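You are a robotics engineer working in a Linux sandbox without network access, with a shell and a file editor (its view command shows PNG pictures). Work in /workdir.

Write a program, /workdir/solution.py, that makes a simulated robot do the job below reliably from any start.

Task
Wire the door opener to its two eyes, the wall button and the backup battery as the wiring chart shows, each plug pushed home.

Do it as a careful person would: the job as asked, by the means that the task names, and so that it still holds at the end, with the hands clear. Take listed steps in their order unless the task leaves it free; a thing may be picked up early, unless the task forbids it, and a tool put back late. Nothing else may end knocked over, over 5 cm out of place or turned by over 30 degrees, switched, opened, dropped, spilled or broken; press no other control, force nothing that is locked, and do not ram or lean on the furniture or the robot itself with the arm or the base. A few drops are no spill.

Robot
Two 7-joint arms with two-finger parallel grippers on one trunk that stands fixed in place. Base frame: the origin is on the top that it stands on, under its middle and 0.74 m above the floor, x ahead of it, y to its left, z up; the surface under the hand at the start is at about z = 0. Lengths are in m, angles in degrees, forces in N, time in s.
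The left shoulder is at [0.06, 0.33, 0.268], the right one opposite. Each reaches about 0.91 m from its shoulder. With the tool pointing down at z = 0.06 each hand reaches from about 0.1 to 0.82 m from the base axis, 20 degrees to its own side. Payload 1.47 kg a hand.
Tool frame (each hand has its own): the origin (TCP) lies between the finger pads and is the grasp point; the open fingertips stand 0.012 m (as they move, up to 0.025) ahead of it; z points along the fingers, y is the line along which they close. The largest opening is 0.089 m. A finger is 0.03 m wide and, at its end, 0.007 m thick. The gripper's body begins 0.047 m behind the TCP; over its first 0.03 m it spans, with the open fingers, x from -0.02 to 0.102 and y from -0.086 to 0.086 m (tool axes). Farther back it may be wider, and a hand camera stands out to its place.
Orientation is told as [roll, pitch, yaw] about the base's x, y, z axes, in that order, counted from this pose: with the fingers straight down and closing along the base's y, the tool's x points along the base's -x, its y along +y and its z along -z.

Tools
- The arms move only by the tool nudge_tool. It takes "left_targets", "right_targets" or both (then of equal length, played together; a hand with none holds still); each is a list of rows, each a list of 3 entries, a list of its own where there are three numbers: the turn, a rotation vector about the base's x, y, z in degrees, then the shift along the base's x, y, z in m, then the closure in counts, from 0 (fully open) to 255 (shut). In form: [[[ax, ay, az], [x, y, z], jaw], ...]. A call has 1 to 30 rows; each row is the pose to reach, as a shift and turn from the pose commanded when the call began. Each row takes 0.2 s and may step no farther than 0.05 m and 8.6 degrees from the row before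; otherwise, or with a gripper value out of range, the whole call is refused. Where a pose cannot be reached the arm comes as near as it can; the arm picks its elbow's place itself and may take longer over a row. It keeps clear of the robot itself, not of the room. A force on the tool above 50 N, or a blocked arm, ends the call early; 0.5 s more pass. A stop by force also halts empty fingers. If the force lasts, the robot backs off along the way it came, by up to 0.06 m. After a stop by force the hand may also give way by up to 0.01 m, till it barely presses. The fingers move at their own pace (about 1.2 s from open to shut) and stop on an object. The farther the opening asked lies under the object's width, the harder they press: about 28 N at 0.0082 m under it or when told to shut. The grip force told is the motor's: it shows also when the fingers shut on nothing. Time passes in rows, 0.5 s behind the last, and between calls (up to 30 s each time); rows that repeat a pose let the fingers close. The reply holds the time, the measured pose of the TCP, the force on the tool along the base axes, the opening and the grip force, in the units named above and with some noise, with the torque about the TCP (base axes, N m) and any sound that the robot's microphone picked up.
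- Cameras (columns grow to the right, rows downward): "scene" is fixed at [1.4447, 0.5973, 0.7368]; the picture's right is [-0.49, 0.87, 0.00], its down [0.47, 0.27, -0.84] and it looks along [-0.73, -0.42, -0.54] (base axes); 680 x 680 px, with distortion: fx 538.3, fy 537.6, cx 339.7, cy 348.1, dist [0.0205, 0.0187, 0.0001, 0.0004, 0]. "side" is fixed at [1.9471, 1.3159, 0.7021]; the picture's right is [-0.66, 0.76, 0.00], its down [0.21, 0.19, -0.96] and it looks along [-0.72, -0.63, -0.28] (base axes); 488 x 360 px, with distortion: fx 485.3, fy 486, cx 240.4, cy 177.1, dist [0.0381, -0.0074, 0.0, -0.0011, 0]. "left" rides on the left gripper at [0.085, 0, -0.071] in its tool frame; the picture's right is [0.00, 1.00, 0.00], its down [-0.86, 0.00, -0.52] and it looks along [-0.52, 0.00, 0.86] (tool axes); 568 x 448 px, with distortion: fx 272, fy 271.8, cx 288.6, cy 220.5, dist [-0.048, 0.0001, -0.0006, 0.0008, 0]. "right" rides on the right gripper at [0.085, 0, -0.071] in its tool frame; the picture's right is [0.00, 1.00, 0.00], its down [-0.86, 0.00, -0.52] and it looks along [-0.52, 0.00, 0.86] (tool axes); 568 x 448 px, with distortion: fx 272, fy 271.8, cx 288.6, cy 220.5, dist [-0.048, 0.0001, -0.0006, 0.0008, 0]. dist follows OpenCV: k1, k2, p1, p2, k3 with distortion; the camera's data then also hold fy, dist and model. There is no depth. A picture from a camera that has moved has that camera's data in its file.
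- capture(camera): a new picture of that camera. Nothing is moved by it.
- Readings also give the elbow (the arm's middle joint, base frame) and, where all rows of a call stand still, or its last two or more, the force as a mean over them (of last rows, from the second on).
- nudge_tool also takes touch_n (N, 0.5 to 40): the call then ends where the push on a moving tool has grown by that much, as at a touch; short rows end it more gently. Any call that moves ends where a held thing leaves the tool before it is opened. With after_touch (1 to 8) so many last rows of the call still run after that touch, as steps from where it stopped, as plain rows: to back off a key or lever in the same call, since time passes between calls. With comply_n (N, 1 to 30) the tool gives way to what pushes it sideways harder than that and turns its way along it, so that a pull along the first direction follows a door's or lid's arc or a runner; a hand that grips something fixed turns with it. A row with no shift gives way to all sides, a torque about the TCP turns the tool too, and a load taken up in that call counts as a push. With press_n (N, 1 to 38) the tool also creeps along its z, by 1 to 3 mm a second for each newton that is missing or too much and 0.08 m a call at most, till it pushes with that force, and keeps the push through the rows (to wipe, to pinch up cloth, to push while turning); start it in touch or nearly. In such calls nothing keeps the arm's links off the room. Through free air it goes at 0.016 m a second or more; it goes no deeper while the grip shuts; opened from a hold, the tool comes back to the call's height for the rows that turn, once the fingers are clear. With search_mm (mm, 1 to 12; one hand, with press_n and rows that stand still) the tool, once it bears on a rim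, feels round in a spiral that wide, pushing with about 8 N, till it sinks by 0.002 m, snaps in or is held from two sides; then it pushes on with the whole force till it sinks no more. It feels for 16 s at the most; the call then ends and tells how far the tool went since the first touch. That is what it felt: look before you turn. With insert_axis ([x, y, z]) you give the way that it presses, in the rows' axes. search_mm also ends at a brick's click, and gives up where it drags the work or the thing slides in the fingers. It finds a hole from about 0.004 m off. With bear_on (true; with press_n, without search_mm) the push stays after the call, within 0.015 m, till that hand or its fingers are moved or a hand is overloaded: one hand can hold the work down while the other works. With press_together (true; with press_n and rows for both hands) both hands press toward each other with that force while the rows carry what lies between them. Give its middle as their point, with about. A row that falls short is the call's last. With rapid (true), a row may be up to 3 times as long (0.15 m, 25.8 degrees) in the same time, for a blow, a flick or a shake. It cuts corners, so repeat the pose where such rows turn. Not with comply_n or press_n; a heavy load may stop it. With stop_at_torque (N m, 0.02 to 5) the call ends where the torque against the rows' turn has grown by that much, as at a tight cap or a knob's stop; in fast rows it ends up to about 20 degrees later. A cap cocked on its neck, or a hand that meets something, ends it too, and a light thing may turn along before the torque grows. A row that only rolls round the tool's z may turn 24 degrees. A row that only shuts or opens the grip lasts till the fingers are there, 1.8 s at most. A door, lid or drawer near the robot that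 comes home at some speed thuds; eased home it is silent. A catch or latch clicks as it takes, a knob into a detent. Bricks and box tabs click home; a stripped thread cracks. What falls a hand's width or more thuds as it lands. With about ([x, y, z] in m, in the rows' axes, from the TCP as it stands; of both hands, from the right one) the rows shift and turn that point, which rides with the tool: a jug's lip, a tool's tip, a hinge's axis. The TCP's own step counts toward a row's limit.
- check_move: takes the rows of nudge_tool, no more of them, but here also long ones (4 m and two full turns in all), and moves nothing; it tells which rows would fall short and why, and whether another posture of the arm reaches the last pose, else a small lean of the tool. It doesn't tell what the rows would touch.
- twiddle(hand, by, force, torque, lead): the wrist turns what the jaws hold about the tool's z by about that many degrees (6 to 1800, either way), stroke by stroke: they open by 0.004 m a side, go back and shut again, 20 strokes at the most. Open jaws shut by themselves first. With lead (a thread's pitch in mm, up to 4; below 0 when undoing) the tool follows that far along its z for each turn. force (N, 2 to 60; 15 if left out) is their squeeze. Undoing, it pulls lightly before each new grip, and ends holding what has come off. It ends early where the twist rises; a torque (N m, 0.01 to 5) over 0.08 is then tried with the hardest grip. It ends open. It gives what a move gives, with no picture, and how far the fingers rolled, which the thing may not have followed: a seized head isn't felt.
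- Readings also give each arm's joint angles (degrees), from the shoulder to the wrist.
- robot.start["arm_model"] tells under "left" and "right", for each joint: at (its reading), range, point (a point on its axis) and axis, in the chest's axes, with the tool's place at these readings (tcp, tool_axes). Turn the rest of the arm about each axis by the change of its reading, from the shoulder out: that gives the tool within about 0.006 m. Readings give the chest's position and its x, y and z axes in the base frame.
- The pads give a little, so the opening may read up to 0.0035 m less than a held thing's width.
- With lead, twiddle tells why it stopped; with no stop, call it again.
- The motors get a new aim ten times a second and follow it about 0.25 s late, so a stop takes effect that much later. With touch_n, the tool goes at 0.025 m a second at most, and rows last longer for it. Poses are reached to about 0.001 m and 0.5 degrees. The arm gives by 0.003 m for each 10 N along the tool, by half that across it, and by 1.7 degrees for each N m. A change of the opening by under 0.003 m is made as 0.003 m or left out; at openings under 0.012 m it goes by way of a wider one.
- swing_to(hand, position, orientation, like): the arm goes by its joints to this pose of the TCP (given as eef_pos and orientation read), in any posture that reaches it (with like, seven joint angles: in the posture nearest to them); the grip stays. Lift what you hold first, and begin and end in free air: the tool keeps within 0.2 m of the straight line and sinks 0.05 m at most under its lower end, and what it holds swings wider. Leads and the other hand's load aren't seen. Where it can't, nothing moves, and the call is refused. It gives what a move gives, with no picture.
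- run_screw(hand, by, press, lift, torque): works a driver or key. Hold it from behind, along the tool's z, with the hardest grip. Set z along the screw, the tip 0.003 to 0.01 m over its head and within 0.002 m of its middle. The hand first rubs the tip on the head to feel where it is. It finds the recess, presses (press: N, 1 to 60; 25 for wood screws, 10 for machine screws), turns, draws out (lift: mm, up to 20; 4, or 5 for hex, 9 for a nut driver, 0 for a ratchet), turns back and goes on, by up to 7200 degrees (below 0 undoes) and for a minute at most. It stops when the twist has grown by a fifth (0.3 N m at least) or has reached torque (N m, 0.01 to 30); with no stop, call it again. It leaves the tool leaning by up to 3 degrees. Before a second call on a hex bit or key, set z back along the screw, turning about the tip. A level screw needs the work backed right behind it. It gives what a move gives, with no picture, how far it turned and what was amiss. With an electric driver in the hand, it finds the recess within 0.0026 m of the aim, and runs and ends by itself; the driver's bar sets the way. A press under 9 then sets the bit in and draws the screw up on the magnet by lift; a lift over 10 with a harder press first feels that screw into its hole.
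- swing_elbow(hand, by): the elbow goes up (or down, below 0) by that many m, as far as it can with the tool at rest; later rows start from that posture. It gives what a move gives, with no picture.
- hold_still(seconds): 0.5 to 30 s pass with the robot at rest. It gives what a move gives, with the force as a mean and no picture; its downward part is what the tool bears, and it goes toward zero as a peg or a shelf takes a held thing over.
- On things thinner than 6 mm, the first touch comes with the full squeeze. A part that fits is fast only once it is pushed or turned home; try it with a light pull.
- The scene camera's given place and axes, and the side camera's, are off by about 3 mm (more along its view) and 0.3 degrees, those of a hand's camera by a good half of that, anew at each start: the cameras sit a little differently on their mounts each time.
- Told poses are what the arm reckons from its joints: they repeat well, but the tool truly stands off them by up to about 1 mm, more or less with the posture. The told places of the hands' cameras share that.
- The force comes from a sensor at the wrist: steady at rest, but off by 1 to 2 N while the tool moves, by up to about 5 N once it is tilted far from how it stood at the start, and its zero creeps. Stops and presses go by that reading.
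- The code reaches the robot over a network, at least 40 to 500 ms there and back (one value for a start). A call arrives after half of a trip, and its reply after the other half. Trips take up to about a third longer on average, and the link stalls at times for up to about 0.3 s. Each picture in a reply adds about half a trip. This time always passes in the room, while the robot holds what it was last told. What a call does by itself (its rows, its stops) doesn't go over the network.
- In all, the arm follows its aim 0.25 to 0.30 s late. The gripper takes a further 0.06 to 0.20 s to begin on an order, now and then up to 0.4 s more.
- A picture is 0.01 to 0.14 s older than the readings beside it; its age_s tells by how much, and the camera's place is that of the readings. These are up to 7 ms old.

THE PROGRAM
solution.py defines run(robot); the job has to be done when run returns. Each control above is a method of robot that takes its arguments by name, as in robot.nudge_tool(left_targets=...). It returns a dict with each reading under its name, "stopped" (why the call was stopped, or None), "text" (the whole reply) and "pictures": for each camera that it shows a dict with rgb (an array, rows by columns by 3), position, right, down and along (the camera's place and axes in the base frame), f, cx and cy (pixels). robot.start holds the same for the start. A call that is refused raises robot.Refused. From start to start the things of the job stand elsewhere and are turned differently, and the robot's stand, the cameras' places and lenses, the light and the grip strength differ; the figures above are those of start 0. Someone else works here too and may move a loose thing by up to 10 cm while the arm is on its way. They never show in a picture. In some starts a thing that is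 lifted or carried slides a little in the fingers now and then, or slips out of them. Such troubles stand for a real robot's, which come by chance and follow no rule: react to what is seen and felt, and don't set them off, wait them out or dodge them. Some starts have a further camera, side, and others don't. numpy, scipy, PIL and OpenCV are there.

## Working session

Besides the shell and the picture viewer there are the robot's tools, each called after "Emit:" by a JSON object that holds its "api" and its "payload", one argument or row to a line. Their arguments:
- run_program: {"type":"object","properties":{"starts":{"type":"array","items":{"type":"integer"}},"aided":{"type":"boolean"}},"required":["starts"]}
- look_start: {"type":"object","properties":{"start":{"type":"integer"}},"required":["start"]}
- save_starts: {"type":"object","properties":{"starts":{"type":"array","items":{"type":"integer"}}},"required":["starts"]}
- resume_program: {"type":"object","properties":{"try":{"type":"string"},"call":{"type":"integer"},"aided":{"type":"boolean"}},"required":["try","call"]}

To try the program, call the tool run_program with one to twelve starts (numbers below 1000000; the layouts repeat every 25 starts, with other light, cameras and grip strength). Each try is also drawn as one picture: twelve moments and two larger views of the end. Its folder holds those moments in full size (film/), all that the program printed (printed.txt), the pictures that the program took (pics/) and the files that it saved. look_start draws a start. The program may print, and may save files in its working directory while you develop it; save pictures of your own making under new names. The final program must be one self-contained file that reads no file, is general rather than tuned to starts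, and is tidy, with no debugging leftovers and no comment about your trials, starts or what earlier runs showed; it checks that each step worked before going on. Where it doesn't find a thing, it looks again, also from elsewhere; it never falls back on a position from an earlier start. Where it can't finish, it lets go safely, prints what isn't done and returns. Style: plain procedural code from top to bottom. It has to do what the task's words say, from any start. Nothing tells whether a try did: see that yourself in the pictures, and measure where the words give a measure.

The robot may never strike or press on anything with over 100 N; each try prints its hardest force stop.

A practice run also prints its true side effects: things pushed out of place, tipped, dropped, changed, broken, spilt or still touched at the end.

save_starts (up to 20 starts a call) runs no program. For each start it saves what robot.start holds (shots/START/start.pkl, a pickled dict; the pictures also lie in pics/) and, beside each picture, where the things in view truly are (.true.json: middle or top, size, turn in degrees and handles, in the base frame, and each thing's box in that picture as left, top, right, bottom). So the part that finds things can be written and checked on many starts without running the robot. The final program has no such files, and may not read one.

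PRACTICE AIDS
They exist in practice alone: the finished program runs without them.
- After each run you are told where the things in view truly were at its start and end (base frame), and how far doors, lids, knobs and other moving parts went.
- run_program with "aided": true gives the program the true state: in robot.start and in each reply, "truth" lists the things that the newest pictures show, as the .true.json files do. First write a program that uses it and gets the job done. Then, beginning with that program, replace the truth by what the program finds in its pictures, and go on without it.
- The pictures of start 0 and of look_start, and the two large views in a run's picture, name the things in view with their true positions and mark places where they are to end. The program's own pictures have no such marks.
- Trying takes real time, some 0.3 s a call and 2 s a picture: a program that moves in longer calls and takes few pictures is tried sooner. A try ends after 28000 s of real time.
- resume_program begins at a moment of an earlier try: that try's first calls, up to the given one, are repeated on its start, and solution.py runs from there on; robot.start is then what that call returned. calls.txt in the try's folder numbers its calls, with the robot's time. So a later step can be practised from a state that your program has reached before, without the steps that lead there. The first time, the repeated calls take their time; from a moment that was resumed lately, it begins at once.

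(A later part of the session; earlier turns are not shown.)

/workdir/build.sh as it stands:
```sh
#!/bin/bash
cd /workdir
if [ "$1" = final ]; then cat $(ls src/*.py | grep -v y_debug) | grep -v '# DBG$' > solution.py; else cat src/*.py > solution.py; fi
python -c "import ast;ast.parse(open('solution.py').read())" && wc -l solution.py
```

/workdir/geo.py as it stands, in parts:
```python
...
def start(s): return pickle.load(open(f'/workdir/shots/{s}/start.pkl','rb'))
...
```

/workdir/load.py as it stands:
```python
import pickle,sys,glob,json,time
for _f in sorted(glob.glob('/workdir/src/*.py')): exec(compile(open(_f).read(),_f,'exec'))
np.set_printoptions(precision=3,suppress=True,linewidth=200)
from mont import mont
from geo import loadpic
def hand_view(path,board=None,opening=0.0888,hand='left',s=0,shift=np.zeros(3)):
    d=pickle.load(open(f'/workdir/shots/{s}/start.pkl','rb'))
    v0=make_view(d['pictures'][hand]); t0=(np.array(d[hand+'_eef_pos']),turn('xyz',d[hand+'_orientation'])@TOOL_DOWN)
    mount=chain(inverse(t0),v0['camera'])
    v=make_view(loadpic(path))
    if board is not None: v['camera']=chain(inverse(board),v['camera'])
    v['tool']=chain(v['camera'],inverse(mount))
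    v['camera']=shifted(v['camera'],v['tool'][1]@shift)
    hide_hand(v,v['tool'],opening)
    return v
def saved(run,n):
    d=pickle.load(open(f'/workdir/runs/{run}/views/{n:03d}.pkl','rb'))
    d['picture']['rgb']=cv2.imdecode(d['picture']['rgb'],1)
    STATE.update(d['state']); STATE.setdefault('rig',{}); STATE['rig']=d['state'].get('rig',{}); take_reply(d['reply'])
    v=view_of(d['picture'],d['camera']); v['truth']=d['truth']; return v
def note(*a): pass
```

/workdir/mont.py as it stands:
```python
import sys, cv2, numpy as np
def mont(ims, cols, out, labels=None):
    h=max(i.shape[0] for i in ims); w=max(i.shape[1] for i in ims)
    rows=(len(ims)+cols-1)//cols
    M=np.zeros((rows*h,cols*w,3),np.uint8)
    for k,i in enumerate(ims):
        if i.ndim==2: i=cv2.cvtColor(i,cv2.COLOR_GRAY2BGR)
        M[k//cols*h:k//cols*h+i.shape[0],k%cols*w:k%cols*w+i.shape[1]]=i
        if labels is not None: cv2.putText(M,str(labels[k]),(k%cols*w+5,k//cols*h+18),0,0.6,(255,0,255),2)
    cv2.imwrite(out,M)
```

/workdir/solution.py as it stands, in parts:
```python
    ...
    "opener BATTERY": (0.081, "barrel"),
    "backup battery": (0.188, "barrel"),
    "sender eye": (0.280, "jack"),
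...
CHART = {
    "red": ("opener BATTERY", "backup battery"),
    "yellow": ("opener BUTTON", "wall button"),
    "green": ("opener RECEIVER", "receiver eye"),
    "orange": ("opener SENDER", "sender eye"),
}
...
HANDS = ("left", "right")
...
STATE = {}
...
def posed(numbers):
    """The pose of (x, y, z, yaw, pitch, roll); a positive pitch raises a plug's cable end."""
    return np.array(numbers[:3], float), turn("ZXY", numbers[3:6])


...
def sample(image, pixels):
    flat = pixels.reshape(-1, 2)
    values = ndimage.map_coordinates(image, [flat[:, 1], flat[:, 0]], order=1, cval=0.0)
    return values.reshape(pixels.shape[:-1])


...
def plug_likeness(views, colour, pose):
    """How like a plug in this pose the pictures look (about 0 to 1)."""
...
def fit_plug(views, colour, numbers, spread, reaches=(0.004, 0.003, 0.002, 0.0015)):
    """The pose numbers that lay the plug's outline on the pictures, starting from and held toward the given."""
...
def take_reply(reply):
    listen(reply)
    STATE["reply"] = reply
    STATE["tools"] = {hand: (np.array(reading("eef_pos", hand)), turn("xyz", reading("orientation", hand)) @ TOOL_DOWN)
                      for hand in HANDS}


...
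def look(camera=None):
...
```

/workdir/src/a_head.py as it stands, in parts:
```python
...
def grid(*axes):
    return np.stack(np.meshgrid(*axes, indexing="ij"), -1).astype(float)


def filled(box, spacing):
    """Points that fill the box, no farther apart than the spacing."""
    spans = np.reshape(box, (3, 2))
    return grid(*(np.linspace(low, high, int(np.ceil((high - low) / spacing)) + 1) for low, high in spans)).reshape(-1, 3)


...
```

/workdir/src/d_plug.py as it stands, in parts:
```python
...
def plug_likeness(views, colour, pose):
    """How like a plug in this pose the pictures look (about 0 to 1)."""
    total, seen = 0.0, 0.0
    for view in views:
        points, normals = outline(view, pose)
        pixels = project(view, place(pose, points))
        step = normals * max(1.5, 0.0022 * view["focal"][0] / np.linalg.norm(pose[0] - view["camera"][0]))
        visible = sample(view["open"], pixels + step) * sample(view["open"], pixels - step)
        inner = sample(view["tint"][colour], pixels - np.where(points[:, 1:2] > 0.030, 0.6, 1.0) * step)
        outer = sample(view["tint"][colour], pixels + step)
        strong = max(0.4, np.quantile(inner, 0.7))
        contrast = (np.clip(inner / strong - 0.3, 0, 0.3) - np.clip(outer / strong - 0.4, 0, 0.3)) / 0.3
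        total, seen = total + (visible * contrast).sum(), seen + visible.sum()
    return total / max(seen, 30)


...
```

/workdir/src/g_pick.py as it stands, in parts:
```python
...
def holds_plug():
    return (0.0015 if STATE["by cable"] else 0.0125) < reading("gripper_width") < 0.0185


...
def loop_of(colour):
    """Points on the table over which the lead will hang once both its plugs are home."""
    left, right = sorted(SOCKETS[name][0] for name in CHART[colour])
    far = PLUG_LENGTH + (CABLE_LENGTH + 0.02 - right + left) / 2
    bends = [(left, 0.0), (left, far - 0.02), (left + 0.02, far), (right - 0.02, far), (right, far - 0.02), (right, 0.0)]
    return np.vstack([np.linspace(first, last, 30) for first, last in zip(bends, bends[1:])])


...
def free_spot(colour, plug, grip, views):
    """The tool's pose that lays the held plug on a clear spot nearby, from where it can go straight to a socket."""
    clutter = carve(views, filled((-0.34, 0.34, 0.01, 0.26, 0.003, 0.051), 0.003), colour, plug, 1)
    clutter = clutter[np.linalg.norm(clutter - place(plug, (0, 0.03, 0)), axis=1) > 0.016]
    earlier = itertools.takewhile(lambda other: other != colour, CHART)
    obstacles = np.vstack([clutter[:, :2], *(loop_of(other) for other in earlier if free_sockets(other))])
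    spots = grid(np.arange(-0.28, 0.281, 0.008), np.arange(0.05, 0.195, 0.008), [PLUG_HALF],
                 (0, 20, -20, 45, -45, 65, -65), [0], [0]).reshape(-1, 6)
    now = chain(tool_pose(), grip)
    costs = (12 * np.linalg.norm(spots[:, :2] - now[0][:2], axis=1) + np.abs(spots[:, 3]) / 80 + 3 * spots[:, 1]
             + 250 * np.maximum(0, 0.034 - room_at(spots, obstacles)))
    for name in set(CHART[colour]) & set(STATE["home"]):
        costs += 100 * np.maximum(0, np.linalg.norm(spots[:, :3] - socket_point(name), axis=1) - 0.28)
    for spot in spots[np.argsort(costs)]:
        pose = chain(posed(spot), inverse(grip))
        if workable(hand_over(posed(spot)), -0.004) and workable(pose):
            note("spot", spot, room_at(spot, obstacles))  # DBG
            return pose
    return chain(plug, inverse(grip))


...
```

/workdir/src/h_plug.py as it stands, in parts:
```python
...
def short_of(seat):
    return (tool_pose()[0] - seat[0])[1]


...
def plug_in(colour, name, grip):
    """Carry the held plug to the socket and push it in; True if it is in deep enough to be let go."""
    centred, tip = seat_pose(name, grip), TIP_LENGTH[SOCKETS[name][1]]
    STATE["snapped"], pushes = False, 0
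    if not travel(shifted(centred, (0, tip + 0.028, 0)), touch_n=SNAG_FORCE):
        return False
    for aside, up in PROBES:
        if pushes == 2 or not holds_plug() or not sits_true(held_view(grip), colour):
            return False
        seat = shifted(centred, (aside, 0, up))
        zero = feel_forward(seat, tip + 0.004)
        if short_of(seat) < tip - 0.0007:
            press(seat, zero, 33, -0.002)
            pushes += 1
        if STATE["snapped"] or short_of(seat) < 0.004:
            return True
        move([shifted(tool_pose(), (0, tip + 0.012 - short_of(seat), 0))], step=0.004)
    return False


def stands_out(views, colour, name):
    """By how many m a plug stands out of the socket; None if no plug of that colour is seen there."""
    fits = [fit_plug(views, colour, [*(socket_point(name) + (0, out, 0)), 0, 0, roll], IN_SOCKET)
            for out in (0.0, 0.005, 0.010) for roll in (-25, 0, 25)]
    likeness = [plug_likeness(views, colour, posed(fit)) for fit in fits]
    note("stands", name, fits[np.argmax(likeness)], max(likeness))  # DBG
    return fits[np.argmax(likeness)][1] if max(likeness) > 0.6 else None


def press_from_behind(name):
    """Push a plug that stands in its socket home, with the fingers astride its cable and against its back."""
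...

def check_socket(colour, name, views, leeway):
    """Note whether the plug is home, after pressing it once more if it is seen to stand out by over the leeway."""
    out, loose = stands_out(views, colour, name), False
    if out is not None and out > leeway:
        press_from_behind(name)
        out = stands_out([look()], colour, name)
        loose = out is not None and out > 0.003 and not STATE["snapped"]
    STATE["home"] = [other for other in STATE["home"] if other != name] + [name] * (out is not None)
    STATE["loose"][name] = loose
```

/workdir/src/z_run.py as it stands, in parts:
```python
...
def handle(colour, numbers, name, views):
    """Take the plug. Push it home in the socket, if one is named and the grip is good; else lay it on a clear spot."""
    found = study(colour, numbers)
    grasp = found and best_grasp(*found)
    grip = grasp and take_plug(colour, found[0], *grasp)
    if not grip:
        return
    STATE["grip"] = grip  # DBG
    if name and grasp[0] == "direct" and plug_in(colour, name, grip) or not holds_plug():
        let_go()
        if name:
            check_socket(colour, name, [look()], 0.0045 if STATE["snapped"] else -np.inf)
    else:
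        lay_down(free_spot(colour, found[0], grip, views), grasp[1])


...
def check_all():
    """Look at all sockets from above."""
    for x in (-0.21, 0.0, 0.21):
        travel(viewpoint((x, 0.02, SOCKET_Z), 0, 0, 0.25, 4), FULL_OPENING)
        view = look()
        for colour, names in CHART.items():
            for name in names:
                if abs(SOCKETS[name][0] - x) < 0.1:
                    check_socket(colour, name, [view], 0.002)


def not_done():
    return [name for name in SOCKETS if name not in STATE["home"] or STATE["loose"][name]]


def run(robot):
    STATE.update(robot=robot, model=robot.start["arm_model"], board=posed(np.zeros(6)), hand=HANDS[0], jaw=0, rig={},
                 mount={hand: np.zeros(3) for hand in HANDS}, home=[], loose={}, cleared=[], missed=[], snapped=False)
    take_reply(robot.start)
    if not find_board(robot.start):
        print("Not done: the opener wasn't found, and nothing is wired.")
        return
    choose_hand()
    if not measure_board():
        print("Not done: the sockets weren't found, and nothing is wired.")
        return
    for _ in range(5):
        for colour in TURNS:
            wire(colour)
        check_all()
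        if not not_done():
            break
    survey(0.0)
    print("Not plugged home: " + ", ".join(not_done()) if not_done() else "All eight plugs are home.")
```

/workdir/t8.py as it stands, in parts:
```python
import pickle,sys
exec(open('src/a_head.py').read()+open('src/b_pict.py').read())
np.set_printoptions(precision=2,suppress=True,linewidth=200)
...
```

View /workdir/v/a.png

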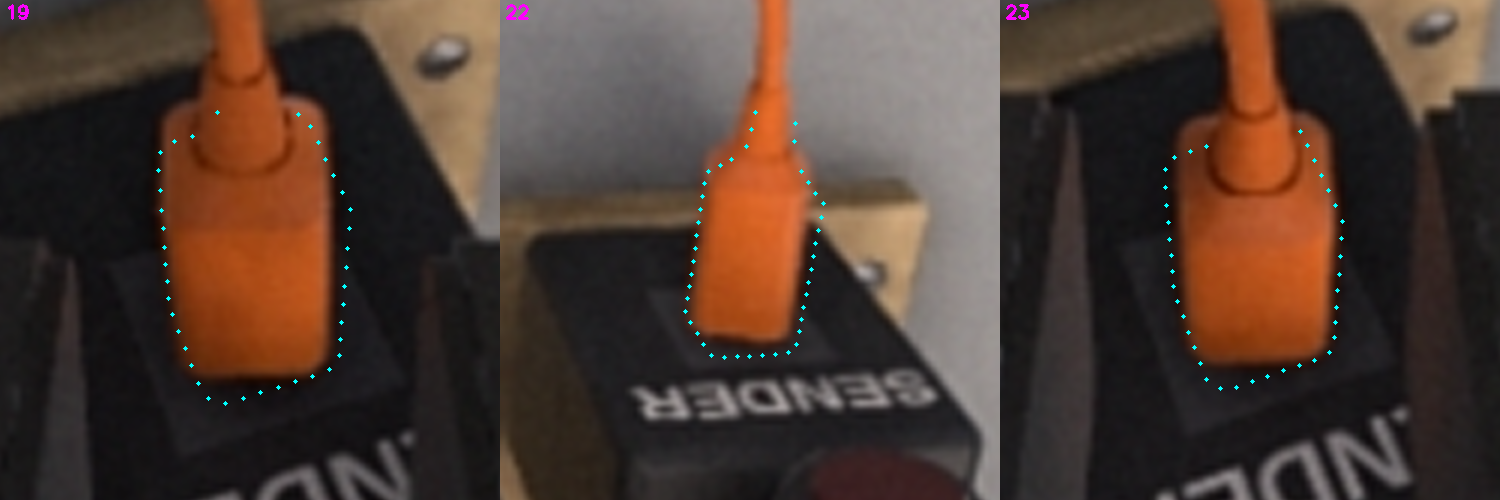

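```bash
cd /workdir && ./lg 021_start7 | tail -14 | cut -c1-190; echo; ./lg 018_start7 | grep -B12 -A4 "was blocked" | cut -c1-190; grep -h "# mount" runs/018_start7/log.txt runs/019_start7/log.txt runs/014_start7/log.txt runs/017_start107/log.txt | cut -c1-250
```

```text
955.8  {n: 1} | [275.7, 50.0, 63.9] [-0.4, 18.6, 19.8] F [-2.1, 23.2, 2.2] w 0.0132 
956.6  {n: 1} | [275.4, 50.1, 63.6] [0.3, 19.1, 20.1] F [1.6, 24.4, 1.8] w 0.0132 
957.4  {n: 1} | [275.4, 50.0, 63.8] [-0.0, 18.7, 20.0] F [2.4, 25.3, 1.6] w 0.0132 
958.2  {n: 1} | [275.5, 50.1, 63.6] [0.1, 19.1, 20.0] F [0.8, 26.5, 2.3] w 0.0132 
959.0  {n: 1} | [275.4, 50.1, 63.6] [0.1, 19.1, 20.0] F [1.3, 27.7, 2.3] w 0.0132 
960.1  {n: 1} | [275.4, 50.0, 63.7] [0.1, 18.8, 20.1] F [-0.2, 29.7, 2.5] w 0.0132 
960.9  {n: 1} | [275.4, 50.0, 63.8] [0.1, 18.8, 20.0] F [0.1, 29.5, 2.7] w 0.0132 
961.7  {n: 1} | [275.4, 49.9, 63.8] [0.2, 18.6, 20.0] F [1.9, 30.5, 1.3] w 0.0132 
962.5  {n: 1} | [275.5, 50.1, 63.6] [0.2, 19.2, 19.9] F [0.7, 32.5, 1.4] w 0.0132 
963.8  {n: 1} | [275.3, 52.3, 63.5] [-0.1, 18.9, 19.9] F [-0.3, 3.2, 0.2] w 0.0103  stopped in row 1 : the arm was blocked; the commanded pose is now the measured one
964.8  {n: 1} | [275.2, 53.2, 63.0] [-0.2, 18.9, 20.0] F [0.6, 0.5, -0.1] w 0.0099  stopped in row 1 : the held thing left the tool; the commanded pose is now the measured one
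965.8  {n: 1} | [275.4, 52.9, 63.4] [-0.3, 18.9, 20.1] F [0.6, 0.1, 0.2] w 0.0249 
967.4  {n: 1} | [264.1, 64.7, 93.3] [-0.3, 18.9, 20.1] F [0.6, 0.1, 0.0] w 0.0249 
   # stands sender eye [0.2805, 0.0034, 0.05, 0.0001, -0.0001, -32.7095] 1.0

734.6  {n: 1} | [81.6, 50.1, 65.1] [0.1, 18.6, 0.1] F [0.5, 25.7, 3.1] w 0.0112 
735.4  {n: 1} | [81.7, 50.2, 65.0] [-0.2, 19.1, -0.2] F [0.1, 27.0, 2.8] w 0.0112 
736.2  {n: 1} | [81.6, 50.2, 65.0] [0.1, 19.1, -0.1] F [-0.2, 28.3, 3.4] w 0.0112 
737.1  {n: 1} | [81.5, 50.2, 65.0] [0.1, 19.1, -0.1] F [0.2, 29.6, 3.6] w 0.0112 
737.9  {n: 1} | [81.5, 50.2, 65.0] [0.2, 19.0, -0.0] F [0.5, 31.1, 3.4] w 0.0112 
738.7  {n: 1} | [81.3, 50.1, 65.3] [0.1, 18.7, 0.6] F [0.6, 32.3, 3.7] w 0.0112 
739.5  {n: 1} | [81.6, 50.2, 65.2] [0.0, 19.0, -0.2] F [0.0, 32.9, 4.7] w 0.0112 
740.4  {n: 1} | [81.6, 50.1, 65.2] [0.1, 19.0, -0.2] F [-0.3, 34.3, 5.1] w 0.0112 
741.2  {n: 1} | [81.4, 50.0, 65.4] [0.2, 18.7, -0.0] F [1.1, 35.6, 3.7] w 0.0112 
742.0  {n: 1} | [81.5, 50.1, 65.3] [0.0, 19.0, 0.1] F [0.8, 36.7, 4.7] w 0.0112 
742.8  {n: 1} | [81.5, 50.1, 65.3] [0.0, 19.0, 0.1] F [0.6, 38.2, 5.3] w 0.0112 
743.6  {n: 1} | [81.5, 50.1, 65.3] [0.0, 18.9, 0.1] F [0.7, 38.2, 5.2] w 0.0112 
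744.9  {n: 1} | [81.7, 52.1, 65.6] [0.1, 18.6, 0.1] F [-1.0, 2.5, 0.4] w 0.0079  stopped in row 1 : the arm was blocked; the commanded pose is now the measured one
745.6  {n: 1} | [81.4, 53.9, 65.2] [0.0, 18.8, -0.0] F [0.2, -0.1, 0.4] w 0.018  stopped in row 1 : the held thing left the tool; the commanded pose is now the measured one
746.8  {n: 1} | [81.5, 53.8, 65.0] [0.0, 18.8, -0.0] F [-0.1, 0.2, 0.4] w 0.0253 
747.6  {n: 1} | [81.6, 65.8, 98.6] [0.0, 18.8, 0.1] F [0.2, 0.1, 0.2] w 0.0253 
   # stands opener BATTERY [0.0813, 0.0002, 0.05, 0.0002, -0.0001, -16.2824] 1.0
   # mount [-1.7358, -0.0534, 1.3696] board [564.3816, 153.7981, 0.0] -0.3021 [0.9067000150680542, 0.9491999745368958, 0.7055000066757202, 0.8808000087738037, 0.8914999961853027, 0.9125999808311462, 0.8637999892234802, 0.8384000062942505, 0.855099976
   # mount [-1.7629, -0.0633, 1.3973] board [564.3828, 154.1994, 0.0] -0.073 [0.9248999953269958, 0.957099974155426, 0.7728999853134155, 0.8938000202178955, 0.9039000272750854, 0.9297000169754028, 0.9006999731063843, 0.9021000266075134, 0.89889997243
   # mount [-1.7525, -0.0627, 1.3965] board [564.1828, 154.1997, 0.0] -0.073 [0.8198000192642212, 0.941100001335144, 0.6819000244140625, 0.8399999737739563, 0.8845000267028809, 0.9143999814987183, 0.910099983215332, 0.9061999917030334, 0.886399984359
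   # mount [0.2669, 2.2431, 1.3673] board [566.0171, 155.9301, 0.0] 0.073 [0.9031000137329102, 0.9369000196456909, 0.8306999802589417, 0.8532000184059143, 0.8913000226020813, 0.8901000022888184, 0.854200005531311, 0.6775000095367432, 0.76569998264312
```

```bash
cd /workdir && python - <<'E'
def sub(f,a,b,n=1):
    s=open(f).read(); assert s.count(a)==n,(f,a,s.count(a)); open(f,'w').write(s.replace(a,b))
h='src/h_plug.py'
sub(h,'''        if STATE["snapped"] or short_of(seat) < 0.004:
''','''        if STATE["snapped"]:
            STATE["firm"].add(name)
        if STATE["snapped"] or short_of(seat) < 0.004:
''')
sub(h,'def stands_out(views, colour, name):','def stands_out(view, colour, name):')
sub(h,'fits = [fit_plug(views, colour,','fits = [fit_plug([view], colour,')
sub(h,'[plug_likeness(views, colour, posed(fit)) for fit in fits]','[plug_likeness([view], colour, posed(fit)) for fit in fits]')
s=open(h).read()
s=s[:s.index('def check_socket')]+'''def check_socket(colour, name, view):
    """Note whether the plug is in its socket. One that hasn't clicked, or stands out, is pressed once more."""
    out = stands_out(view, colour, name)
    if out is None or out > 0.0045:
        STATE["firm"].discard(name)
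    if out is not None and name not in STATE["firm"]:
        press_from_behind(name)
        out = stands_out(look(), colour, name)
        if out is not None and (STATE["snapped"] or out < 0.003):
            STATE["firm"].add(name)
    if out is None:
        STATE["home"].discard(name)
    else:
        STATE["home"].add(name)
'''
open(h,'w').write(s)
z='src/z_run.py'
sub(z,'''check_socket(colour, name, [look()], 0.0045 if STATE["snapped"] else -np.inf)''','check_socket(colour, name, look())')
sub(z,'check_socket(colour, name, [view], 0.002)','check_socket(colour, name, view)')
sub(z,'''if name not in STATE["home"] or STATE["loose"][name]]''','''if name not in STATE["firm"]]''')
s=open(z).read()
a=s.index('    STATE.update(robot=robot'); b=s.index('    take_reply(robot.start)')
s=s[:a]+'''    STATE.update(
        robot=robot,
        model=robot.start["arm_model"],
        board=posed(np.zeros(6)),                     # the board's pose in the base frame
        hand=HANDS[0],                                # the working hand
        jaw=0,                                        # the closure that its fingers were last told
        rig={},                                       # each hand camera's told pose in its tool frame
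        mount={hand: np.zeros(3) for hand in HANDS},  # how far it truly sits from there
        home=set(),                                   # the sockets that have a plug in them
        firm=set(),                                   # those whose plug is known to be pushed home
        cleared=[],                                   # the colours of the plugs that were moved out of the way
        missed=[],                                    # the tool's poses in grasps that failed
        by_cable=False,                               # whether the present grasp is on a cable
        snapped=False,                                # whether a click was heard in the present push
    )
'''+s[b:]
open(z,'w').write(s)
sub('src/g_pick.py','STATE["by cable"]','STATE["by_cable"]',2)
sub('src/g_pick.py','set(CHART[colour]) & set(STATE["home"])','STATE["home"].intersection(CHART[colour])')
E
cp -r src src_v3; ./build.sh final; awk 'length>120{print FILENAME": "FNR": "length}' solution.py; python -m pyflakes solution.py 2>&1 | head; grep -n "note(\|log(\|keep(\|dbg\|DBG" solution.py
```

```text
1219 solution.py
solution.py: 156: 122
solution.py: 950: 121
solution.py: 1023: 121
python3.13: No module named pyflakes
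296:            image = view["cork"] if shade == "cork" else np.log(view["grey"] + 20)
344:    front = np.log(sample(view["grey"], pixels) + 12).astype(np.float32)
```

```bash
cd /workdir && cat > fz.py <<'E'
exec(open('load.py').read())
import warnings,traceback,random; warnings.simplefilter('error')
random.seed(1); bad=0;n=0; false=[]
for run in ('019_start13','019_start5','019_start7'):
    N=len(glob.glob(f'runs/{run}/views/*.pkl'))
    for k in random.sample(range(3,N),22):
        v=saved(run,k); home=set(STATE['home'])
        for colour,names in CHART.items():
            for name in names:
                n+=1
                try:
                    o=stands_out(v,colour,name)
                    if o is not None and name not in home: false.append((run,k,name,round(o*1e3,1)))
                except Exception as e:
                    bad+=1
                    if bad<3: print(run,k,name); traceback.print_exc(limit=-2)
v=saved('019_start7',5)
for t in range(40):
    w=dict(v,camera=(np.random.uniform(-.3,.3,3),Rotation.random().as_matrix()))
    try: stands_out(w,'red','backup battery')
    except Exception as e:
        bad+=1; print('random',repr(e)[:80])
print(n,bad,false)
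E
time python fz.py 2>&1 | sort | uniq -c | tail -20
cat > lint.py <<'E'
import ast,re
src=open('solution.py').read(); t=ast.parse(src)
loads=[n.id for n in ast.walk(t) if isinstance(n,ast.Name) and isinstance(n.ctx,ast.Load)]
for n in t.body:
    names=[n.name] if isinstance(n,ast.FunctionDef) else [x.id for x in ast.walk(n) if isinstance(x,ast.Name) and isinstance(x.ctx,ast.Store)] if isinstance(n,ast.Assign) else [a.asname or a.name for a in n.names] if isinstance(n,(ast.Import,ast.ImportFrom)) else []
    for x in names:
        if x not in loads and x!='run': print('unused top',x)
    if isinstance(n,ast.FunctionDef):
        st={x.id for x in ast.walk(n) if isinstance(x,ast.Name) and isinstance(x.ctx,ast.Store)}|{a.arg for f in ast.walk(n) if isinstance(f,ast.FunctionDef) for a in f.args.args}
        ld={x.id for x in ast.walk(n) if isinstance(x,ast.Name) and isinstance(x.ctx,ast.Load)}
        for x in st-ld-{'_'}: print('unused in',n.name,x)
print(sorted(set(re.findall(r'STATE\["(\w+)"\]',src))))
print([i+1 for i,l in enumerate(src.split('\n')) if len(l)>120], [src[:m.start()].count('\n') for m in re.finditer(r'\n{4,}',src)])
E
python lint.py
```

```text
      1 ResourceWarning: unclosed file <_io.BufferedReader name='/workdir/runs/019_start7/views/051.pkl'>
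      1 ResourceWarning: unclosed file <_io.BufferedReader name='/workdir/runs/019_start7/views/053.pkl'>
      1 ResourceWarning: unclosed file <_io.BufferedReader name='/workdir/runs/019_start7/views/059.pkl'>
      1 ResourceWarning: unclosed file <_io.BufferedReader name='/workdir/runs/019_start7/views/067.pkl'>
      1 ResourceWarning: unclosed file <_io.BufferedReader name='/workdir/runs/019_start7/views/075.pkl'>
      1 ResourceWarning: unclosed file <_io.BufferedReader name='/workdir/runs/019_start7/views/077.pkl'>
      1 ResourceWarning: unclosed file <_io.BufferedReader name='/workdir/runs/019_start7/views/078.pkl'>
      1 ResourceWarning: unclosed file <_io.BufferedReader name='/workdir/runs/019_start7/views/080.pkl'>
      1 ResourceWarning: unclosed file <_io.BufferedReader name='/workdir/runs/019_start7/views/088.pkl'>
      1 ResourceWarning: unclosed file <_io.BufferedReader name='/workdir/runs/019_start7/views/109.pkl'>
      1 ResourceWarning: unclosed file <_io.BufferedReader name='/workdir/runs/019_start7/views/111.pkl'>
      1 ResourceWarning: unclosed file <_io.BufferedReader name='/workdir/runs/019_start7/views/120.pkl'>
      1 ResourceWarning: unclosed file <_io.BufferedReader name='/workdir/runs/019_start7/views/123.pkl'>
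      1 ResourceWarning: unclosed file <_io.BufferedReader name='/workdir/runs/019_start7/views/130.pkl'>
      1 ResourceWarning: unclosed file <_io.BufferedReader name='/workdir/runs/019_start7/views/131.pkl'>
      1 ResourceWarning: unclosed file <_io.BufferedReader name='/workdir/runs/019_start7/views/132.pkl'>
      1 ResourceWarning: unclosed file <_io.BufferedReader name='/workdir/runs/019_start7/views/135.pkl'>
      1 ResourceWarning: unclosed file <_io.BufferedReader name='/workdir/runs/019_start7/views/139.pkl'>
     69 Traceback (most recent call last):
     20 random IndexError('index -1 is out of bounds for axis 0 with size 0')
['board', 'by_cable', 'cleared', 'firm', 'hand', 'home', 'jaw', 'missed', 'model', 'mount', 'reply', 'rig', 'robot', 'snapped', 'tools']
[156, 950, 1023] [278]
real	0m35.932s
user	0m35.473s
sys	0m0.171s
```

```bash
cd /workdir && python - <<'E'
def sub(f,a,b,n=1):
    s=open(f).read(); assert s.count(a)==n,(f,a,s.count(a)); open(f,'w').write(s.replace(a,b))
sub('src/d_plug.py','''        strong = max(0.4, np.quantile(inner, 0.7))
''','''        strong = max(0.4, np.quantile(inner, 0.7) if len(inner) else 0.0)
''')
sub('src/a_head.py','''    spans = np.reshape(box, (3, 2))
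    return grid(*(np.linspace(low, high, int(np.ceil((high - low) / spacing)) + 1) for low, high in spans)).reshape(-1, 3)
''','''    axes = [np.linspace(low, high, int(np.ceil((high - low) / spacing)) + 1) for low, high in np.reshape(box, (3, 2))]
    return grid(*axes).reshape(-1, 3)
''')
sub('src/g_pick.py','''    bends = [(left, 0.0), (left, far - 0.02), (left + 0.02, far), (right - 0.02, far), (right, far - 0.02), (right, 0.0)]
''','''    bends = [(left, 0.0), (left, far - 0.02), (left + 0.02, far),
             (right - 0.02, far), (right, far - 0.02), (right, 0.0)]
''')
s=open('src/b_pict.py').read().rstrip('\n')+'\n'; open('src/b_pict.py','w').write(s)
E
sed -i "s/warnings.simplefilter('error')/warnings.simplefilter('error',RuntimeWarning)/" fz.py; python fz.py 2>&1 | sort | uniq -c | tail; ./build.sh final; python lint.py; awk 'length>120' solution.py
```

```text
      1 528 0 [('019_start13', 117, 'receiver eye', np.float64(-1.2)), ('019_start5', 115, 'opener BATTERY', np.float64(-0.3)), ('019_start7', 78, 'opener BUTTON', np.float64(0.3))]
1218 solution.py
['board', 'by_cable', 'cleared', 'firm', 'hand', 'home', 'jaw', 'missed', 'model', 'mount', 'reply', 'rig', 'robot', 'snapped', 'tools']
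[1022] []
    """Push ever harder toward the seat, till the plug snaps in or the limit of force or depth is reached; then ease off.
```

```bash
cd /workdir && python - <<'E'
def sub(f,a,b,n=1):
    s=open(f).read(); assert s.count(a)==n,(f,a,s.count(a)); open(f,'w').write(s.replace(a,b))
sub('src/h_plug.py','Push ever harder toward the seat, till the plug snaps in or the limit of force or depth is reached; then ease off.','Push ever harder toward the seat, till the plug snaps in or a limit of force or depth is met; then ease off.')
E
./build.sh
```

```text
1266 solution.py
```

Emit:
{"api": "run_program", "payload": {
  "starts": [31412,52713,80314,9915,640116,77717,123418,555519,4020,98721,200222,710023]
}}

```text
start 31412: the program ran to its end; ended at 483 s after 324 calls; force stops 0; side effects: none; picture: runs/022_start31412/film.png
truly, at the start (base frame, m): orange lead middle [0.862, 0.356, 0.003]; orange plug middle [0.917, 0.241, 0.008], turned 175.0 degrees; orange plug middle [0.788, 0.252, 0.008], turned 175.0 degrees; red lead middle [0.557, 0.363, 0.004]; red plug middle [0.632, 0.263, 0.008], turned -174.0 degrees; red plug middle [0.503, 0.249, 0.008], turned -174.0 degrees; yellow lead middle [0.484, 0.332, 0.003]; yellow plug middle [0.56, 0.23, 0.008], turned -174.0 degrees; yellow plug middle [0.431, 0.216, 0.008], turned -174.0 degrees; green lead middle [0.252, 0.375, 0.003]; green plug middle [0.334, 0.277, 0.008], turned -171.0 degrees; green plug middle [0.205, 0.256, 0.008], turned -171.0 degrees
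truly, at the end (base frame, m): orange lead middle [0.719, 0.259, 0.032]; orange plug middle [0.846, 0.167, 0.05], turned -180.0 degrees; orange plug middle [0.593, 0.167, 0.05], turned 180.0 degrees; red lead middle [0.699, 0.274, 0.024]; red plug middle [0.754, 0.17, 0.05], turned 180.0 degrees; red plug middle [0.647, 0.17, 0.05], turned -180.0 degrees; yellow lead middle [0.431, 0.274, 0.024]; yellow plug middle [0.485, 0.169, 0.05], turned -180.0 degrees; yellow plug middle [0.377, 0.168, 0.05], turned -180.0 degrees; green lead middle [0.412, 0.259, 0.033]; green plug middle [0.539, 0.167, 0.05], turned -180.0 degrees; green plug middle [0.286, 0.168, 0.05], turned -180.0 degrees
All eight plugs are home.

start 52713: the program ran to its end; ended at 434 s after 338 calls; force stops 0; side effects: none; picture: runs/022_start52713/film.png
truly, at the start (base frame, m): orange lead middle [0.683, -0.103, 0.003]; orange plug middle [0.591, -0.192, 0.008], turned 103.0 degrees; orange plug middle [0.562, -0.065, 0.008], turned 103.0 degrees; red lead middle [0.595, -0.032, 0.004]; red plug middle [0.565, -0.154, 0.008], turned 135.0 degrees; red plug middle [0.473, -0.062, 0.008], turned 135.0 degrees; yellow lead middle [0.484, 0.128, 0.003]; yellow plug middle [0.472, 0.001, 0.008], turned 144.0 degrees; yellow plug middle [0.367, 0.078, 0.008], turned 144.0 degrees; green lead middle [0.231, 0.279, 0.003]; green plug middle [0.27, 0.158, 0.008], turned 167.0 degrees; green plug middle [0.143, 0.186, 0.008], turned 167.0 degrees
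truly, at the end (base frame, m): orange lead middle [0.592, -0.125, 0.03]; orange plug middle [0.616, -0.279, 0.05], turned 135.0 degrees; orange plug middle [0.438, -0.1, 0.05], turned 135.0 degrees; red lead middle [0.589, -0.101, 0.023]; red plug middle [0.553, -0.213, 0.05], turned 135.0 degrees; red plug middle [0.478, -0.136, 0.049], turned 135.0 degrees; yellow lead middle [0.399, 0.088, 0.023]; yellow plug middle [0.362, -0.023, 0.05], turned 135.0 degrees; yellow plug middle [0.286, 0.052, 0.05], turned 135.0 degrees; green lead middle [0.375, 0.092, 0.033]; green plug middle [0.399, -0.062, 0.05], turned 135.0 degrees; green plug middle [0.221, 0.117, 0.05], turned 135.0 degrees
All eight plugs are home.

start 80314: the program ran to its end; ended at 408 s after 326 calls; force stops 0; side effects: none; picture: runs/022_start80314/film.png
truly, at the start (base frame, m): orange lead middle [0.844, 0.349, 0.003]; orange plug middle [0.917, 0.244, 0.008], turned -176.0 degrees; orange plug middle [0.787, 0.235, 0.008], turned -176.0 degrees; red lead middle [0.617, 0.378, 0.003]; red plug middle [0.709, 0.292, 0.008], turned -164.0 degrees; red plug middle [0.585, 0.256, 0.008], turned -164.0 degrees; yellow lead middle [0.476, 0.327, 0.003]; yellow plug middle [0.541, 0.218, 0.008], turned 180.0 degrees; yellow plug middle [0.411, 0.218, 0.008], turned -180.0 degrees; green lead middle [0.287, 0.331, 0.003]; green plug middle [0.353, 0.222, 0.008], turned -180.0 degrees; green plug middle [0.223, 0.221, 0.008], turned -180.0 degrees
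truly, at the end (base frame, m): orange lead middle [0.719, 0.259, 0.032]; orange plug middle [0.846, 0.167, 0.05], turned -180.0 degrees; orange plug middle [0.593, 0.167, 0.05], turned 180.0 degrees; red lead middle [0.7, 0.274, 0.024]; red plug middle [0.754, 0.17, 0.05], turned 180.0 degrees; red plug middle [0.647, 0.17, 0.05], turned -180.0 degrees; yellow lead middle [0.432, 0.273, 0.024]; yellow plug middle [0.485, 0.168, 0.05], turned 180.0 degrees; yellow plug middle [0.378, 0.168, 0.05], turned -180.0 degrees; green lead middle [0.412, 0.26, 0.033]; green plug middle [0.539, 0.168, 0.05], turned -180.0 degrees; green plug middle [0.286, 0.168, 0.05], turned 180.0 degrees
All eight plugs are home.

start 9915: the program ran to its end; ended at 430 s after 307 calls; force stops 0; side effects: none; picture: runs/022_start9915/film.png
truly, at the start (base frame, m): orange lead middle [0.829, 0.377, 0.003]; orange plug middle [0.921, 0.288, 0.008], turned -165.0 degrees; orange plug middle [0.796, 0.253, 0.008], turned -165.0 degrees; red lead middle [0.662, 0.339, 0.003]; red plug middle [0.72, 0.227, 0.008], turned 176.0 degrees; red plug middle [0.59, 0.236, 0.008], turned 176.0 degrees; yellow lead middle [0.476, 0.327, 0.003]; yellow plug middle [0.541, 0.218, 0.008], turned 180.0 degrees; yellow plug middle [0.411, 0.218, 0.008], turned -180.0 degrees; green lead middle [0.232, 0.385, 0.003]; green plug middle [0.342, 0.321, 0.008], turned -151.0 degrees; green plug middle [0.229, 0.258, 0.008], turned -151.0 degrees
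truly, at the end (base frame, m): orange lead middle [0.719, 0.26, 0.032]; orange plug middle [0.846, 0.169, 0.05], turned -180.0 degrees; orange plug middle [0.593, 0.167, 0.05], turned 180.0 degrees; red lead middle [0.701, 0.274, 0.024]; red plug middle [0.754, 0.17, 0.05], turned 180.0 degrees; red plug middle [0.647, 0.17, 0.05], turned -180.0 degrees; yellow lead middle [0.43, 0.274, 0.024]; yellow plug middle [0.485, 0.169, 0.05], turned 180.0 degrees; yellow plug middle [0.377, 0.168, 0.05], turned -180.0 degrees; green lead middle [0.412, 0.259, 0.033]; green plug middle [0.538, 0.167, 0.05], turned -179.0 degrees; green plug middle [0.286, 0.168, 0.05], turned -180.0 degrees
All eight plugs are home.

start 640116: the program ran to its end; ended at 574 s after 362 calls; force stops 0; side effects: none; picture: runs/022_start640116/film.png
truly, at the start (base frame, m): orange lead middle [0.803, 0.337, 0.003]; orange plug middle [0.92, 0.286, 0.008], turned -145.0 degrees; orange plug middle [0.814, 0.21, 0.008], turned -145.0 degrees; red lead middle [0.653, 0.358, 0.003]; red plug middle [0.729, 0.258, 0.008], turned -174.0 degrees; red plug middle [0.6, 0.244, 0.008], turned -174.0 degrees; yellow lead middle [0.476, 0.327, 0.003]; yellow plug middle [0.541, 0.218, 0.008], turned 180.0 degrees; yellow plug middle [0.411, 0.218, 0.008], turned -180.0 degrees; green lead middle [0.293, 0.35, 0.003]; green plug middle [0.327, 0.228, 0.008], turned 165.0 degrees; green plug middle [0.202, 0.261, 0.008], turned 165.0 degrees
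truly, at the end (base frame, m): orange lead middle [0.719, 0.258, 0.029]; orange plug middle [0.845, 0.168, 0.05], turned -180.0 degrees; orange plug middle [0.593, 0.167, 0.05], turned 180.0 degrees; red lead middle [0.7, 0.274, 0.024]; red plug middle [0.754, 0.17, 0.05], turned 180.0 degrees; red plug middle [0.647, 0.17, 0.05], turned -180.0 degrees; yellow lead middle [0.432, 0.274, 0.023]; yellow plug middle [0.485, 0.168, 0.05], turned 179.0 degrees; yellow plug middle [0.377, 0.169, 0.05], turned -180.0 degrees; green lead middle [0.412, 0.259, 0.033]; green plug middle [0.539, 0.167, 0.05], turned -180.0 degrees; green plug middle [0.286, 0.167, 0.05], turned -180.0 degrees
All eight plugs are home.

start 77717: the program ran to its end; ended at 527 s after 348 calls; force stops 0; side effects: none; picture: runs/022_start77717/film.png
truly, at the start (base frame, m): orange lead middle [0.842, 0.337, 0.003]; orange plug middle [0.91, 0.229, 0.008], turned -178.0 degrees; orange plug middle [0.781, 0.225, 0.008], turned -178.0 degrees; red lead middle [0.682, 0.359, 0.003]; red plug middle [0.724, 0.241, 0.008], turned 168.0 degrees; red plug middle [0.597, 0.267, 0.008], turned 168.0 degrees; yellow lead middle [0.5, 0.328, 0.003]; yellow plug middle [0.558, 0.214, 0.008], turned 176.0 degrees; yellow plug middle [0.428, 0.223, 0.008], turned 176.0 degrees; green lead middle [0.29, 0.359, 0.003]; green plug middle [0.322, 0.236, 0.008], turned 164.0 degrees; green plug middle [0.197, 0.272, 0.008], turned 164.0 degrees
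truly, at the end (base frame, m): orange lead middle [0.719, 0.259, 0.032]; orange plug middle [0.845, 0.167, 0.05], turned -179.0 degrees; orange plug middle [0.593, 0.167, 0.05], turned 180.0 degrees; red lead middle [0.7, 0.274, 0.024]; red plug middle [0.754, 0.17, 0.05], turned 180.0 degrees; red plug middle [0.647, 0.17, 0.05], turned -180.0 degrees; yellow lead middle [0.431, 0.274, 0.024]; yellow plug middle [0.485, 0.168, 0.05], turned 179.0 degrees; yellow plug middle [0.378, 0.169, 0.05], turned -180.0 degrees; green lead middle [0.413, 0.26, 0.033]; green plug middle [0.539, 0.168, 0.05], turned -180.0 degrees; green plug middle [0.286, 0.168, 0.05], turned 180.0 degrees
All eight plugs are home.

start 123418: the program ran to its end; ended at 468 s after 348 calls; force stops 0; side effects: none; picture: runs/022_start123418/film.png
truly, at the start (base frame, m): orange lead middle [0.839, 0.392, 0.003]; orange plug middle [0.911, 0.287, 0.008], turned -176.0 degrees; orange plug middle [0.781, 0.278, 0.008], turned -176.0 degrees; red lead middle [0.686, 0.33, 0.003]; red plug middle [0.736, 0.214, 0.008], turned 172.0 degrees; red plug middle [0.607, 0.232, 0.008], turned 172.0 degrees; yellow lead middle [0.486, 0.332, 0.003]; yellow plug middle [0.53, 0.212, 0.008], turned 170.0 degrees; yellow plug middle [0.402, 0.236, 0.008], turned 170.0 degrees; green lead middle [0.27, 0.378, 0.003]; green plug middle [0.359, 0.287, 0.008], turned -166.0 degrees; green plug middle [0.233, 0.256, 0.008], turned -166.0 degrees
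truly, at the end (base frame, m): orange lead middle [0.72, 0.259, 0.032]; orange plug middle [0.846, 0.167, 0.05], turned -180.0 degrees; orange plug middle [0.593, 0.167, 0.05], turned 179.0 degrees; red lead middle [0.701, 0.274, 0.024]; red plug middle [0.754, 0.17, 0.05], turned 180.0 degrees; red plug middle [0.647, 0.17, 0.05], turned -180.0 degrees; yellow lead middle [0.432, 0.274, 0.024]; yellow plug middle [0.485, 0.168, 0.05], turned 180.0 degrees; yellow plug middle [0.378, 0.169, 0.05], turned 180.0 degrees; green lead middle [0.413, 0.26, 0.033]; green plug middle [0.539, 0.168, 0.05], turned -180.0 degrees; green plug middle [0.286, 0.168, 0.05], turned 180.0 degrees
All eight plugs are home.

start 555519: the program ran to its end; ended at 514 s after 380 calls; force stops 0; side effects: none; picture: runs/022_start555519/film.png
truly, at the start (base frame, m): orange lead middle [0.727, 0.381, 0.003]; orange plug middle [0.775, 0.262, 0.008], turned 171.0 degrees; orange plug middle [0.646, 0.282, 0.008], turned 172.0 degrees; red lead middle [0.67, 0.328, 0.004]; red plug middle [0.715, 0.21, 0.008], turned 170.0 degrees; red plug middle [0.587, 0.233, 0.008], turned 170.0 degrees; yellow lead middle [0.51, 0.332, 0.003]; yellow plug middle [0.516, 0.205, 0.008], turned 152.0 degrees; yellow plug middle [0.401, 0.266, 0.008], turned 152.0 degrees; green lead middle [0.253, 0.393, 0.003]; green plug middle [0.358, 0.321, 0.008], turned -155.0 degrees; green plug middle [0.24, 0.266, 0.008], turned -155.0 degrees
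truly, at the end (base frame, m): orange lead middle [0.72, 0.259, 0.03]; orange plug middle [0.846, 0.167, 0.05], turned 180.0 degrees; orange plug middle [0.593, 0.168, 0.05], turned 179.0 degrees; red lead middle [0.7, 0.274, 0.024]; red plug middle [0.754, 0.17, 0.05], turned 180.0 degrees; red plug middle [0.647, 0.171, 0.05], turned -180.0 degrees; yellow lead middle [0.43, 0.274, 0.024]; yellow plug middle [0.485, 0.169, 0.05], turned 180.0 degrees; yellow plug middle [0.378, 0.168, 0.05], turned -180.0 degrees; green lead middle [0.413, 0.259, 0.033]; green plug middle [0.539, 0.167, 0.05], turned -180.0 degrees; green plug middle [0.286, 0.168, 0.05], turned 180.0 degrees
All eight plugs are home.

start 4020: the program ran to its end; ended at 464 s after 348 calls; force stops 0; side effects: none; picture: runs/022_start4020/film.png
truly, at the start (base frame, m): orange lead middle [0.782, 0.357, 0.003]; orange plug middle [0.802, 0.231, 0.008], turned 158.0 degrees; orange plug middle [0.681, 0.279, 0.008], turned 158.0 degrees; red lead middle [0.55, 0.362, 0.004]; red plug middle [0.591, 0.243, 0.008], turned 168.0 degrees; red plug middle [0.464, 0.27, 0.008], turned 168.0 degrees; yellow lead middle [0.476, 0.327, 0.003]; yellow plug middle [0.541, 0.218, 0.008], turned 180.0 degrees; yellow plug middle [0.411, 0.218, 0.008], turned -180.0 degrees; green lead middle [0.304, 0.386, 0.003]; green plug middle [0.349, 0.267, 0.008], turned 170.0 degrees; green plug middle [0.221, 0.29, 0.008], turned 170.0 degrees
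truly, at the end (base frame, m): orange lead middle [0.719, 0.259, 0.03]; orange plug middle [0.845, 0.168, 0.05], turned -179.0 degrees; orange plug middle [0.593, 0.168, 0.05], turned 180.0 degrees; red lead middle [0.7, 0.274, 0.024]; red plug middle [0.754, 0.17, 0.05], turned 180.0 degrees; red plug middle [0.647, 0.17, 0.05], turned -180.0 degrees; yellow lead middle [0.431, 0.275, 0.023]; yellow plug middle [0.485, 0.169, 0.05], turned 180.0 degrees; yellow plug middle [0.377, 0.169, 0.05], turned -180.0 degrees; green lead middle [0.412, 0.259, 0.033]; green plug middle [0.539, 0.167, 0.05], turned -180.0 degrees; green plug middle [0.286, 0.167, 0.05], turned 180.0 degrees
All eight plugs are home.

start 98721: the program ran to its end; ended at 589 s after 435 calls; force stops 0; side effects: none; picture: runs/022_start98721/film.png
truly, at the start (base frame, m): orange lead middle [0.815, 0.335, 0.003]; orange plug middle [0.906, 0.247, 0.008], turned -165.0 degrees; orange plug middle [0.781, 0.212, 0.008], turned -165.0 degrees; red lead middle [0.65, 0.368, 0.003]; red plug middle [0.723, 0.266, 0.008], turned -175.0 degrees; red plug middle [0.594, 0.256, 0.008], turned -175.0 degrees; yellow lead middle [0.493, 0.345, 0.003]; yellow plug middle [0.536, 0.225, 0.008], turned 169.0 degrees; yellow plug middle [0.408, 0.25, 0.008], turned 169.0 degrees; green lead middle [0.264, 0.311, 0.003]; green plug middle [0.341, 0.21, 0.008], turned -173.0 degrees; green plug middle [0.212, 0.195, 0.008], turned -173.0 degrees
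truly, at the end (base frame, m): orange lead middle [0.719, 0.26, 0.032]; orange plug middle [0.845, 0.167, 0.05], turned -180.0 degrees; orange plug middle [0.593, 0.169, 0.05], turned 180.0 degrees; red lead middle [0.7, 0.274, 0.024]; red plug middle [0.754, 0.17, 0.05], turned 180.0 degrees; red plug middle [0.647, 0.17, 0.05], turned -180.0 degrees; yellow lead middle [0.432, 0.274, 0.024]; yellow plug middle [0.485, 0.168, 0.05], turned 180.0 degrees; yellow plug middle [0.377, 0.169, 0.05], turned -180.0 degrees; green lead middle [0.412, 0.259, 0.033]; green plug middle [0.538, 0.168, 0.05], turned -179.0 degrees; green plug middle [0.286, 0.167, 0.05], turned -180.0 degrees
All eight plugs are home.

start 200222: the program ran to its end; ended at 515 s after 338 calls; force stops 0; side effects: none; picture: runs/022_start200222/film.png
truly, at the start (base frame, m): orange lead middle [0.759, 0.378, 0.004]; orange plug middle [0.798, 0.256, 0.008], turned 167.0 degrees; orange plug middle [0.671, 0.286, 0.008], turned 167.0 degrees; red lead middle [0.654, 0.329, 0.003]; red plug middle [0.724, 0.224, 0.008], turned -177.0 degrees; red plug middle [0.594, 0.218, 0.008], turned -177.0 degrees; yellow lead middle [0.426, 0.365, 0.004]; yellow plug middle [0.53, 0.284, 0.008], turned -157.0 degrees; yellow plug middle [0.408, 0.246, 0.008], turned -154.0 degrees; green lead middle [0.308, 0.338, 0.004]; green plug middle [0.343, 0.213, 0.008], turned 167.0 degrees; green plug middle [0.217, 0.249, 0.008], turned 163.0 degrees
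truly, at the end (base frame, m): orange lead middle [0.72, 0.26, 0.032]; orange plug middle [0.846, 0.167, 0.05], turned 180.0 degrees; orange plug middle [0.593, 0.168, 0.05], turned 180.0 degrees; red lead middle [0.699, 0.274, 0.024]; red plug middle [0.754, 0.17, 0.05], turned -180.0 degrees; red plug middle [0.647, 0.17, 0.05], turned -180.0 degrees; yellow lead middle [0.462, 0.247, 0.032]; yellow plug middle [0.485, 0.169, 0.05], turned 179.0 degrees; yellow plug middle [0.378, 0.168, 0.05], turned 178.0 degrees; green lead middle [0.404, 0.253, 0.037]; green plug middle [0.538, 0.167, 0.05], turned -179.0 degrees; green plug middle [0.286, 0.168, 0.05], turned 180.0 degrees
All eight plugs are home.

start 710023: the program ran to its end; ended at 499 s after 353 calls; force stops 0; side effects: none; picture: runs/022_start710023/film.png
truly, at the start (base frame, m): orange lead middle [0.794, 0.346, 0.003]; orange plug middle [0.898, 0.272, 0.008], turned -156.0 degrees; orange plug middle [0.779, 0.219, 0.008], turned -156.0 degrees; red lead middle [0.593, 0.335, 0.004]; red plug middle [0.611, 0.21, 0.008], turned 158.0 degrees; red plug middle [0.491, 0.262, 0.008], turned 157.0 degrees; yellow lead middle [0.486, 0.342, 0.003]; yellow plug middle [0.55, 0.233, 0.008], turned -180.0 degrees; yellow plug middle [0.42, 0.233, 0.008], turned 180.0 degrees; green lead middle [0.258, 0.349, 0.003]; green plug middle [0.339, 0.25, 0.008], turned -171.0 degrees; green plug middle [0.21, 0.231, 0.008], turned -171.0 degrees
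truly, at the end (base frame, m): orange lead middle [0.72, 0.26, 0.032]; orange plug middle [0.846, 0.167, 0.05], turned -180.0 degrees; orange plug middle [0.593, 0.168, 0.05], turned 179.0 degrees; red lead middle [0.7, 0.274, 0.024]; red plug middle [0.754, 0.17, 0.05], turned 180.0 degrees; red plug middle [0.647, 0.171, 0.05], turned -180.0 degrees; yellow lead middle [0.432, 0.273, 0.024]; yellow plug middle [0.485, 0.168, 0.05], turned 180.0 degrees; yellow plug middle [0.378, 0.168, 0.05], turned -180.0 degrees; green lead middle [0.412, 0.26, 0.033]; green plug middle [0.539, 0.168, 0.05], turned -180.0 degrees; green plug middle [0.286, 0.169, 0.05], turned -180.0 degrees
All eight plugs are home.
```

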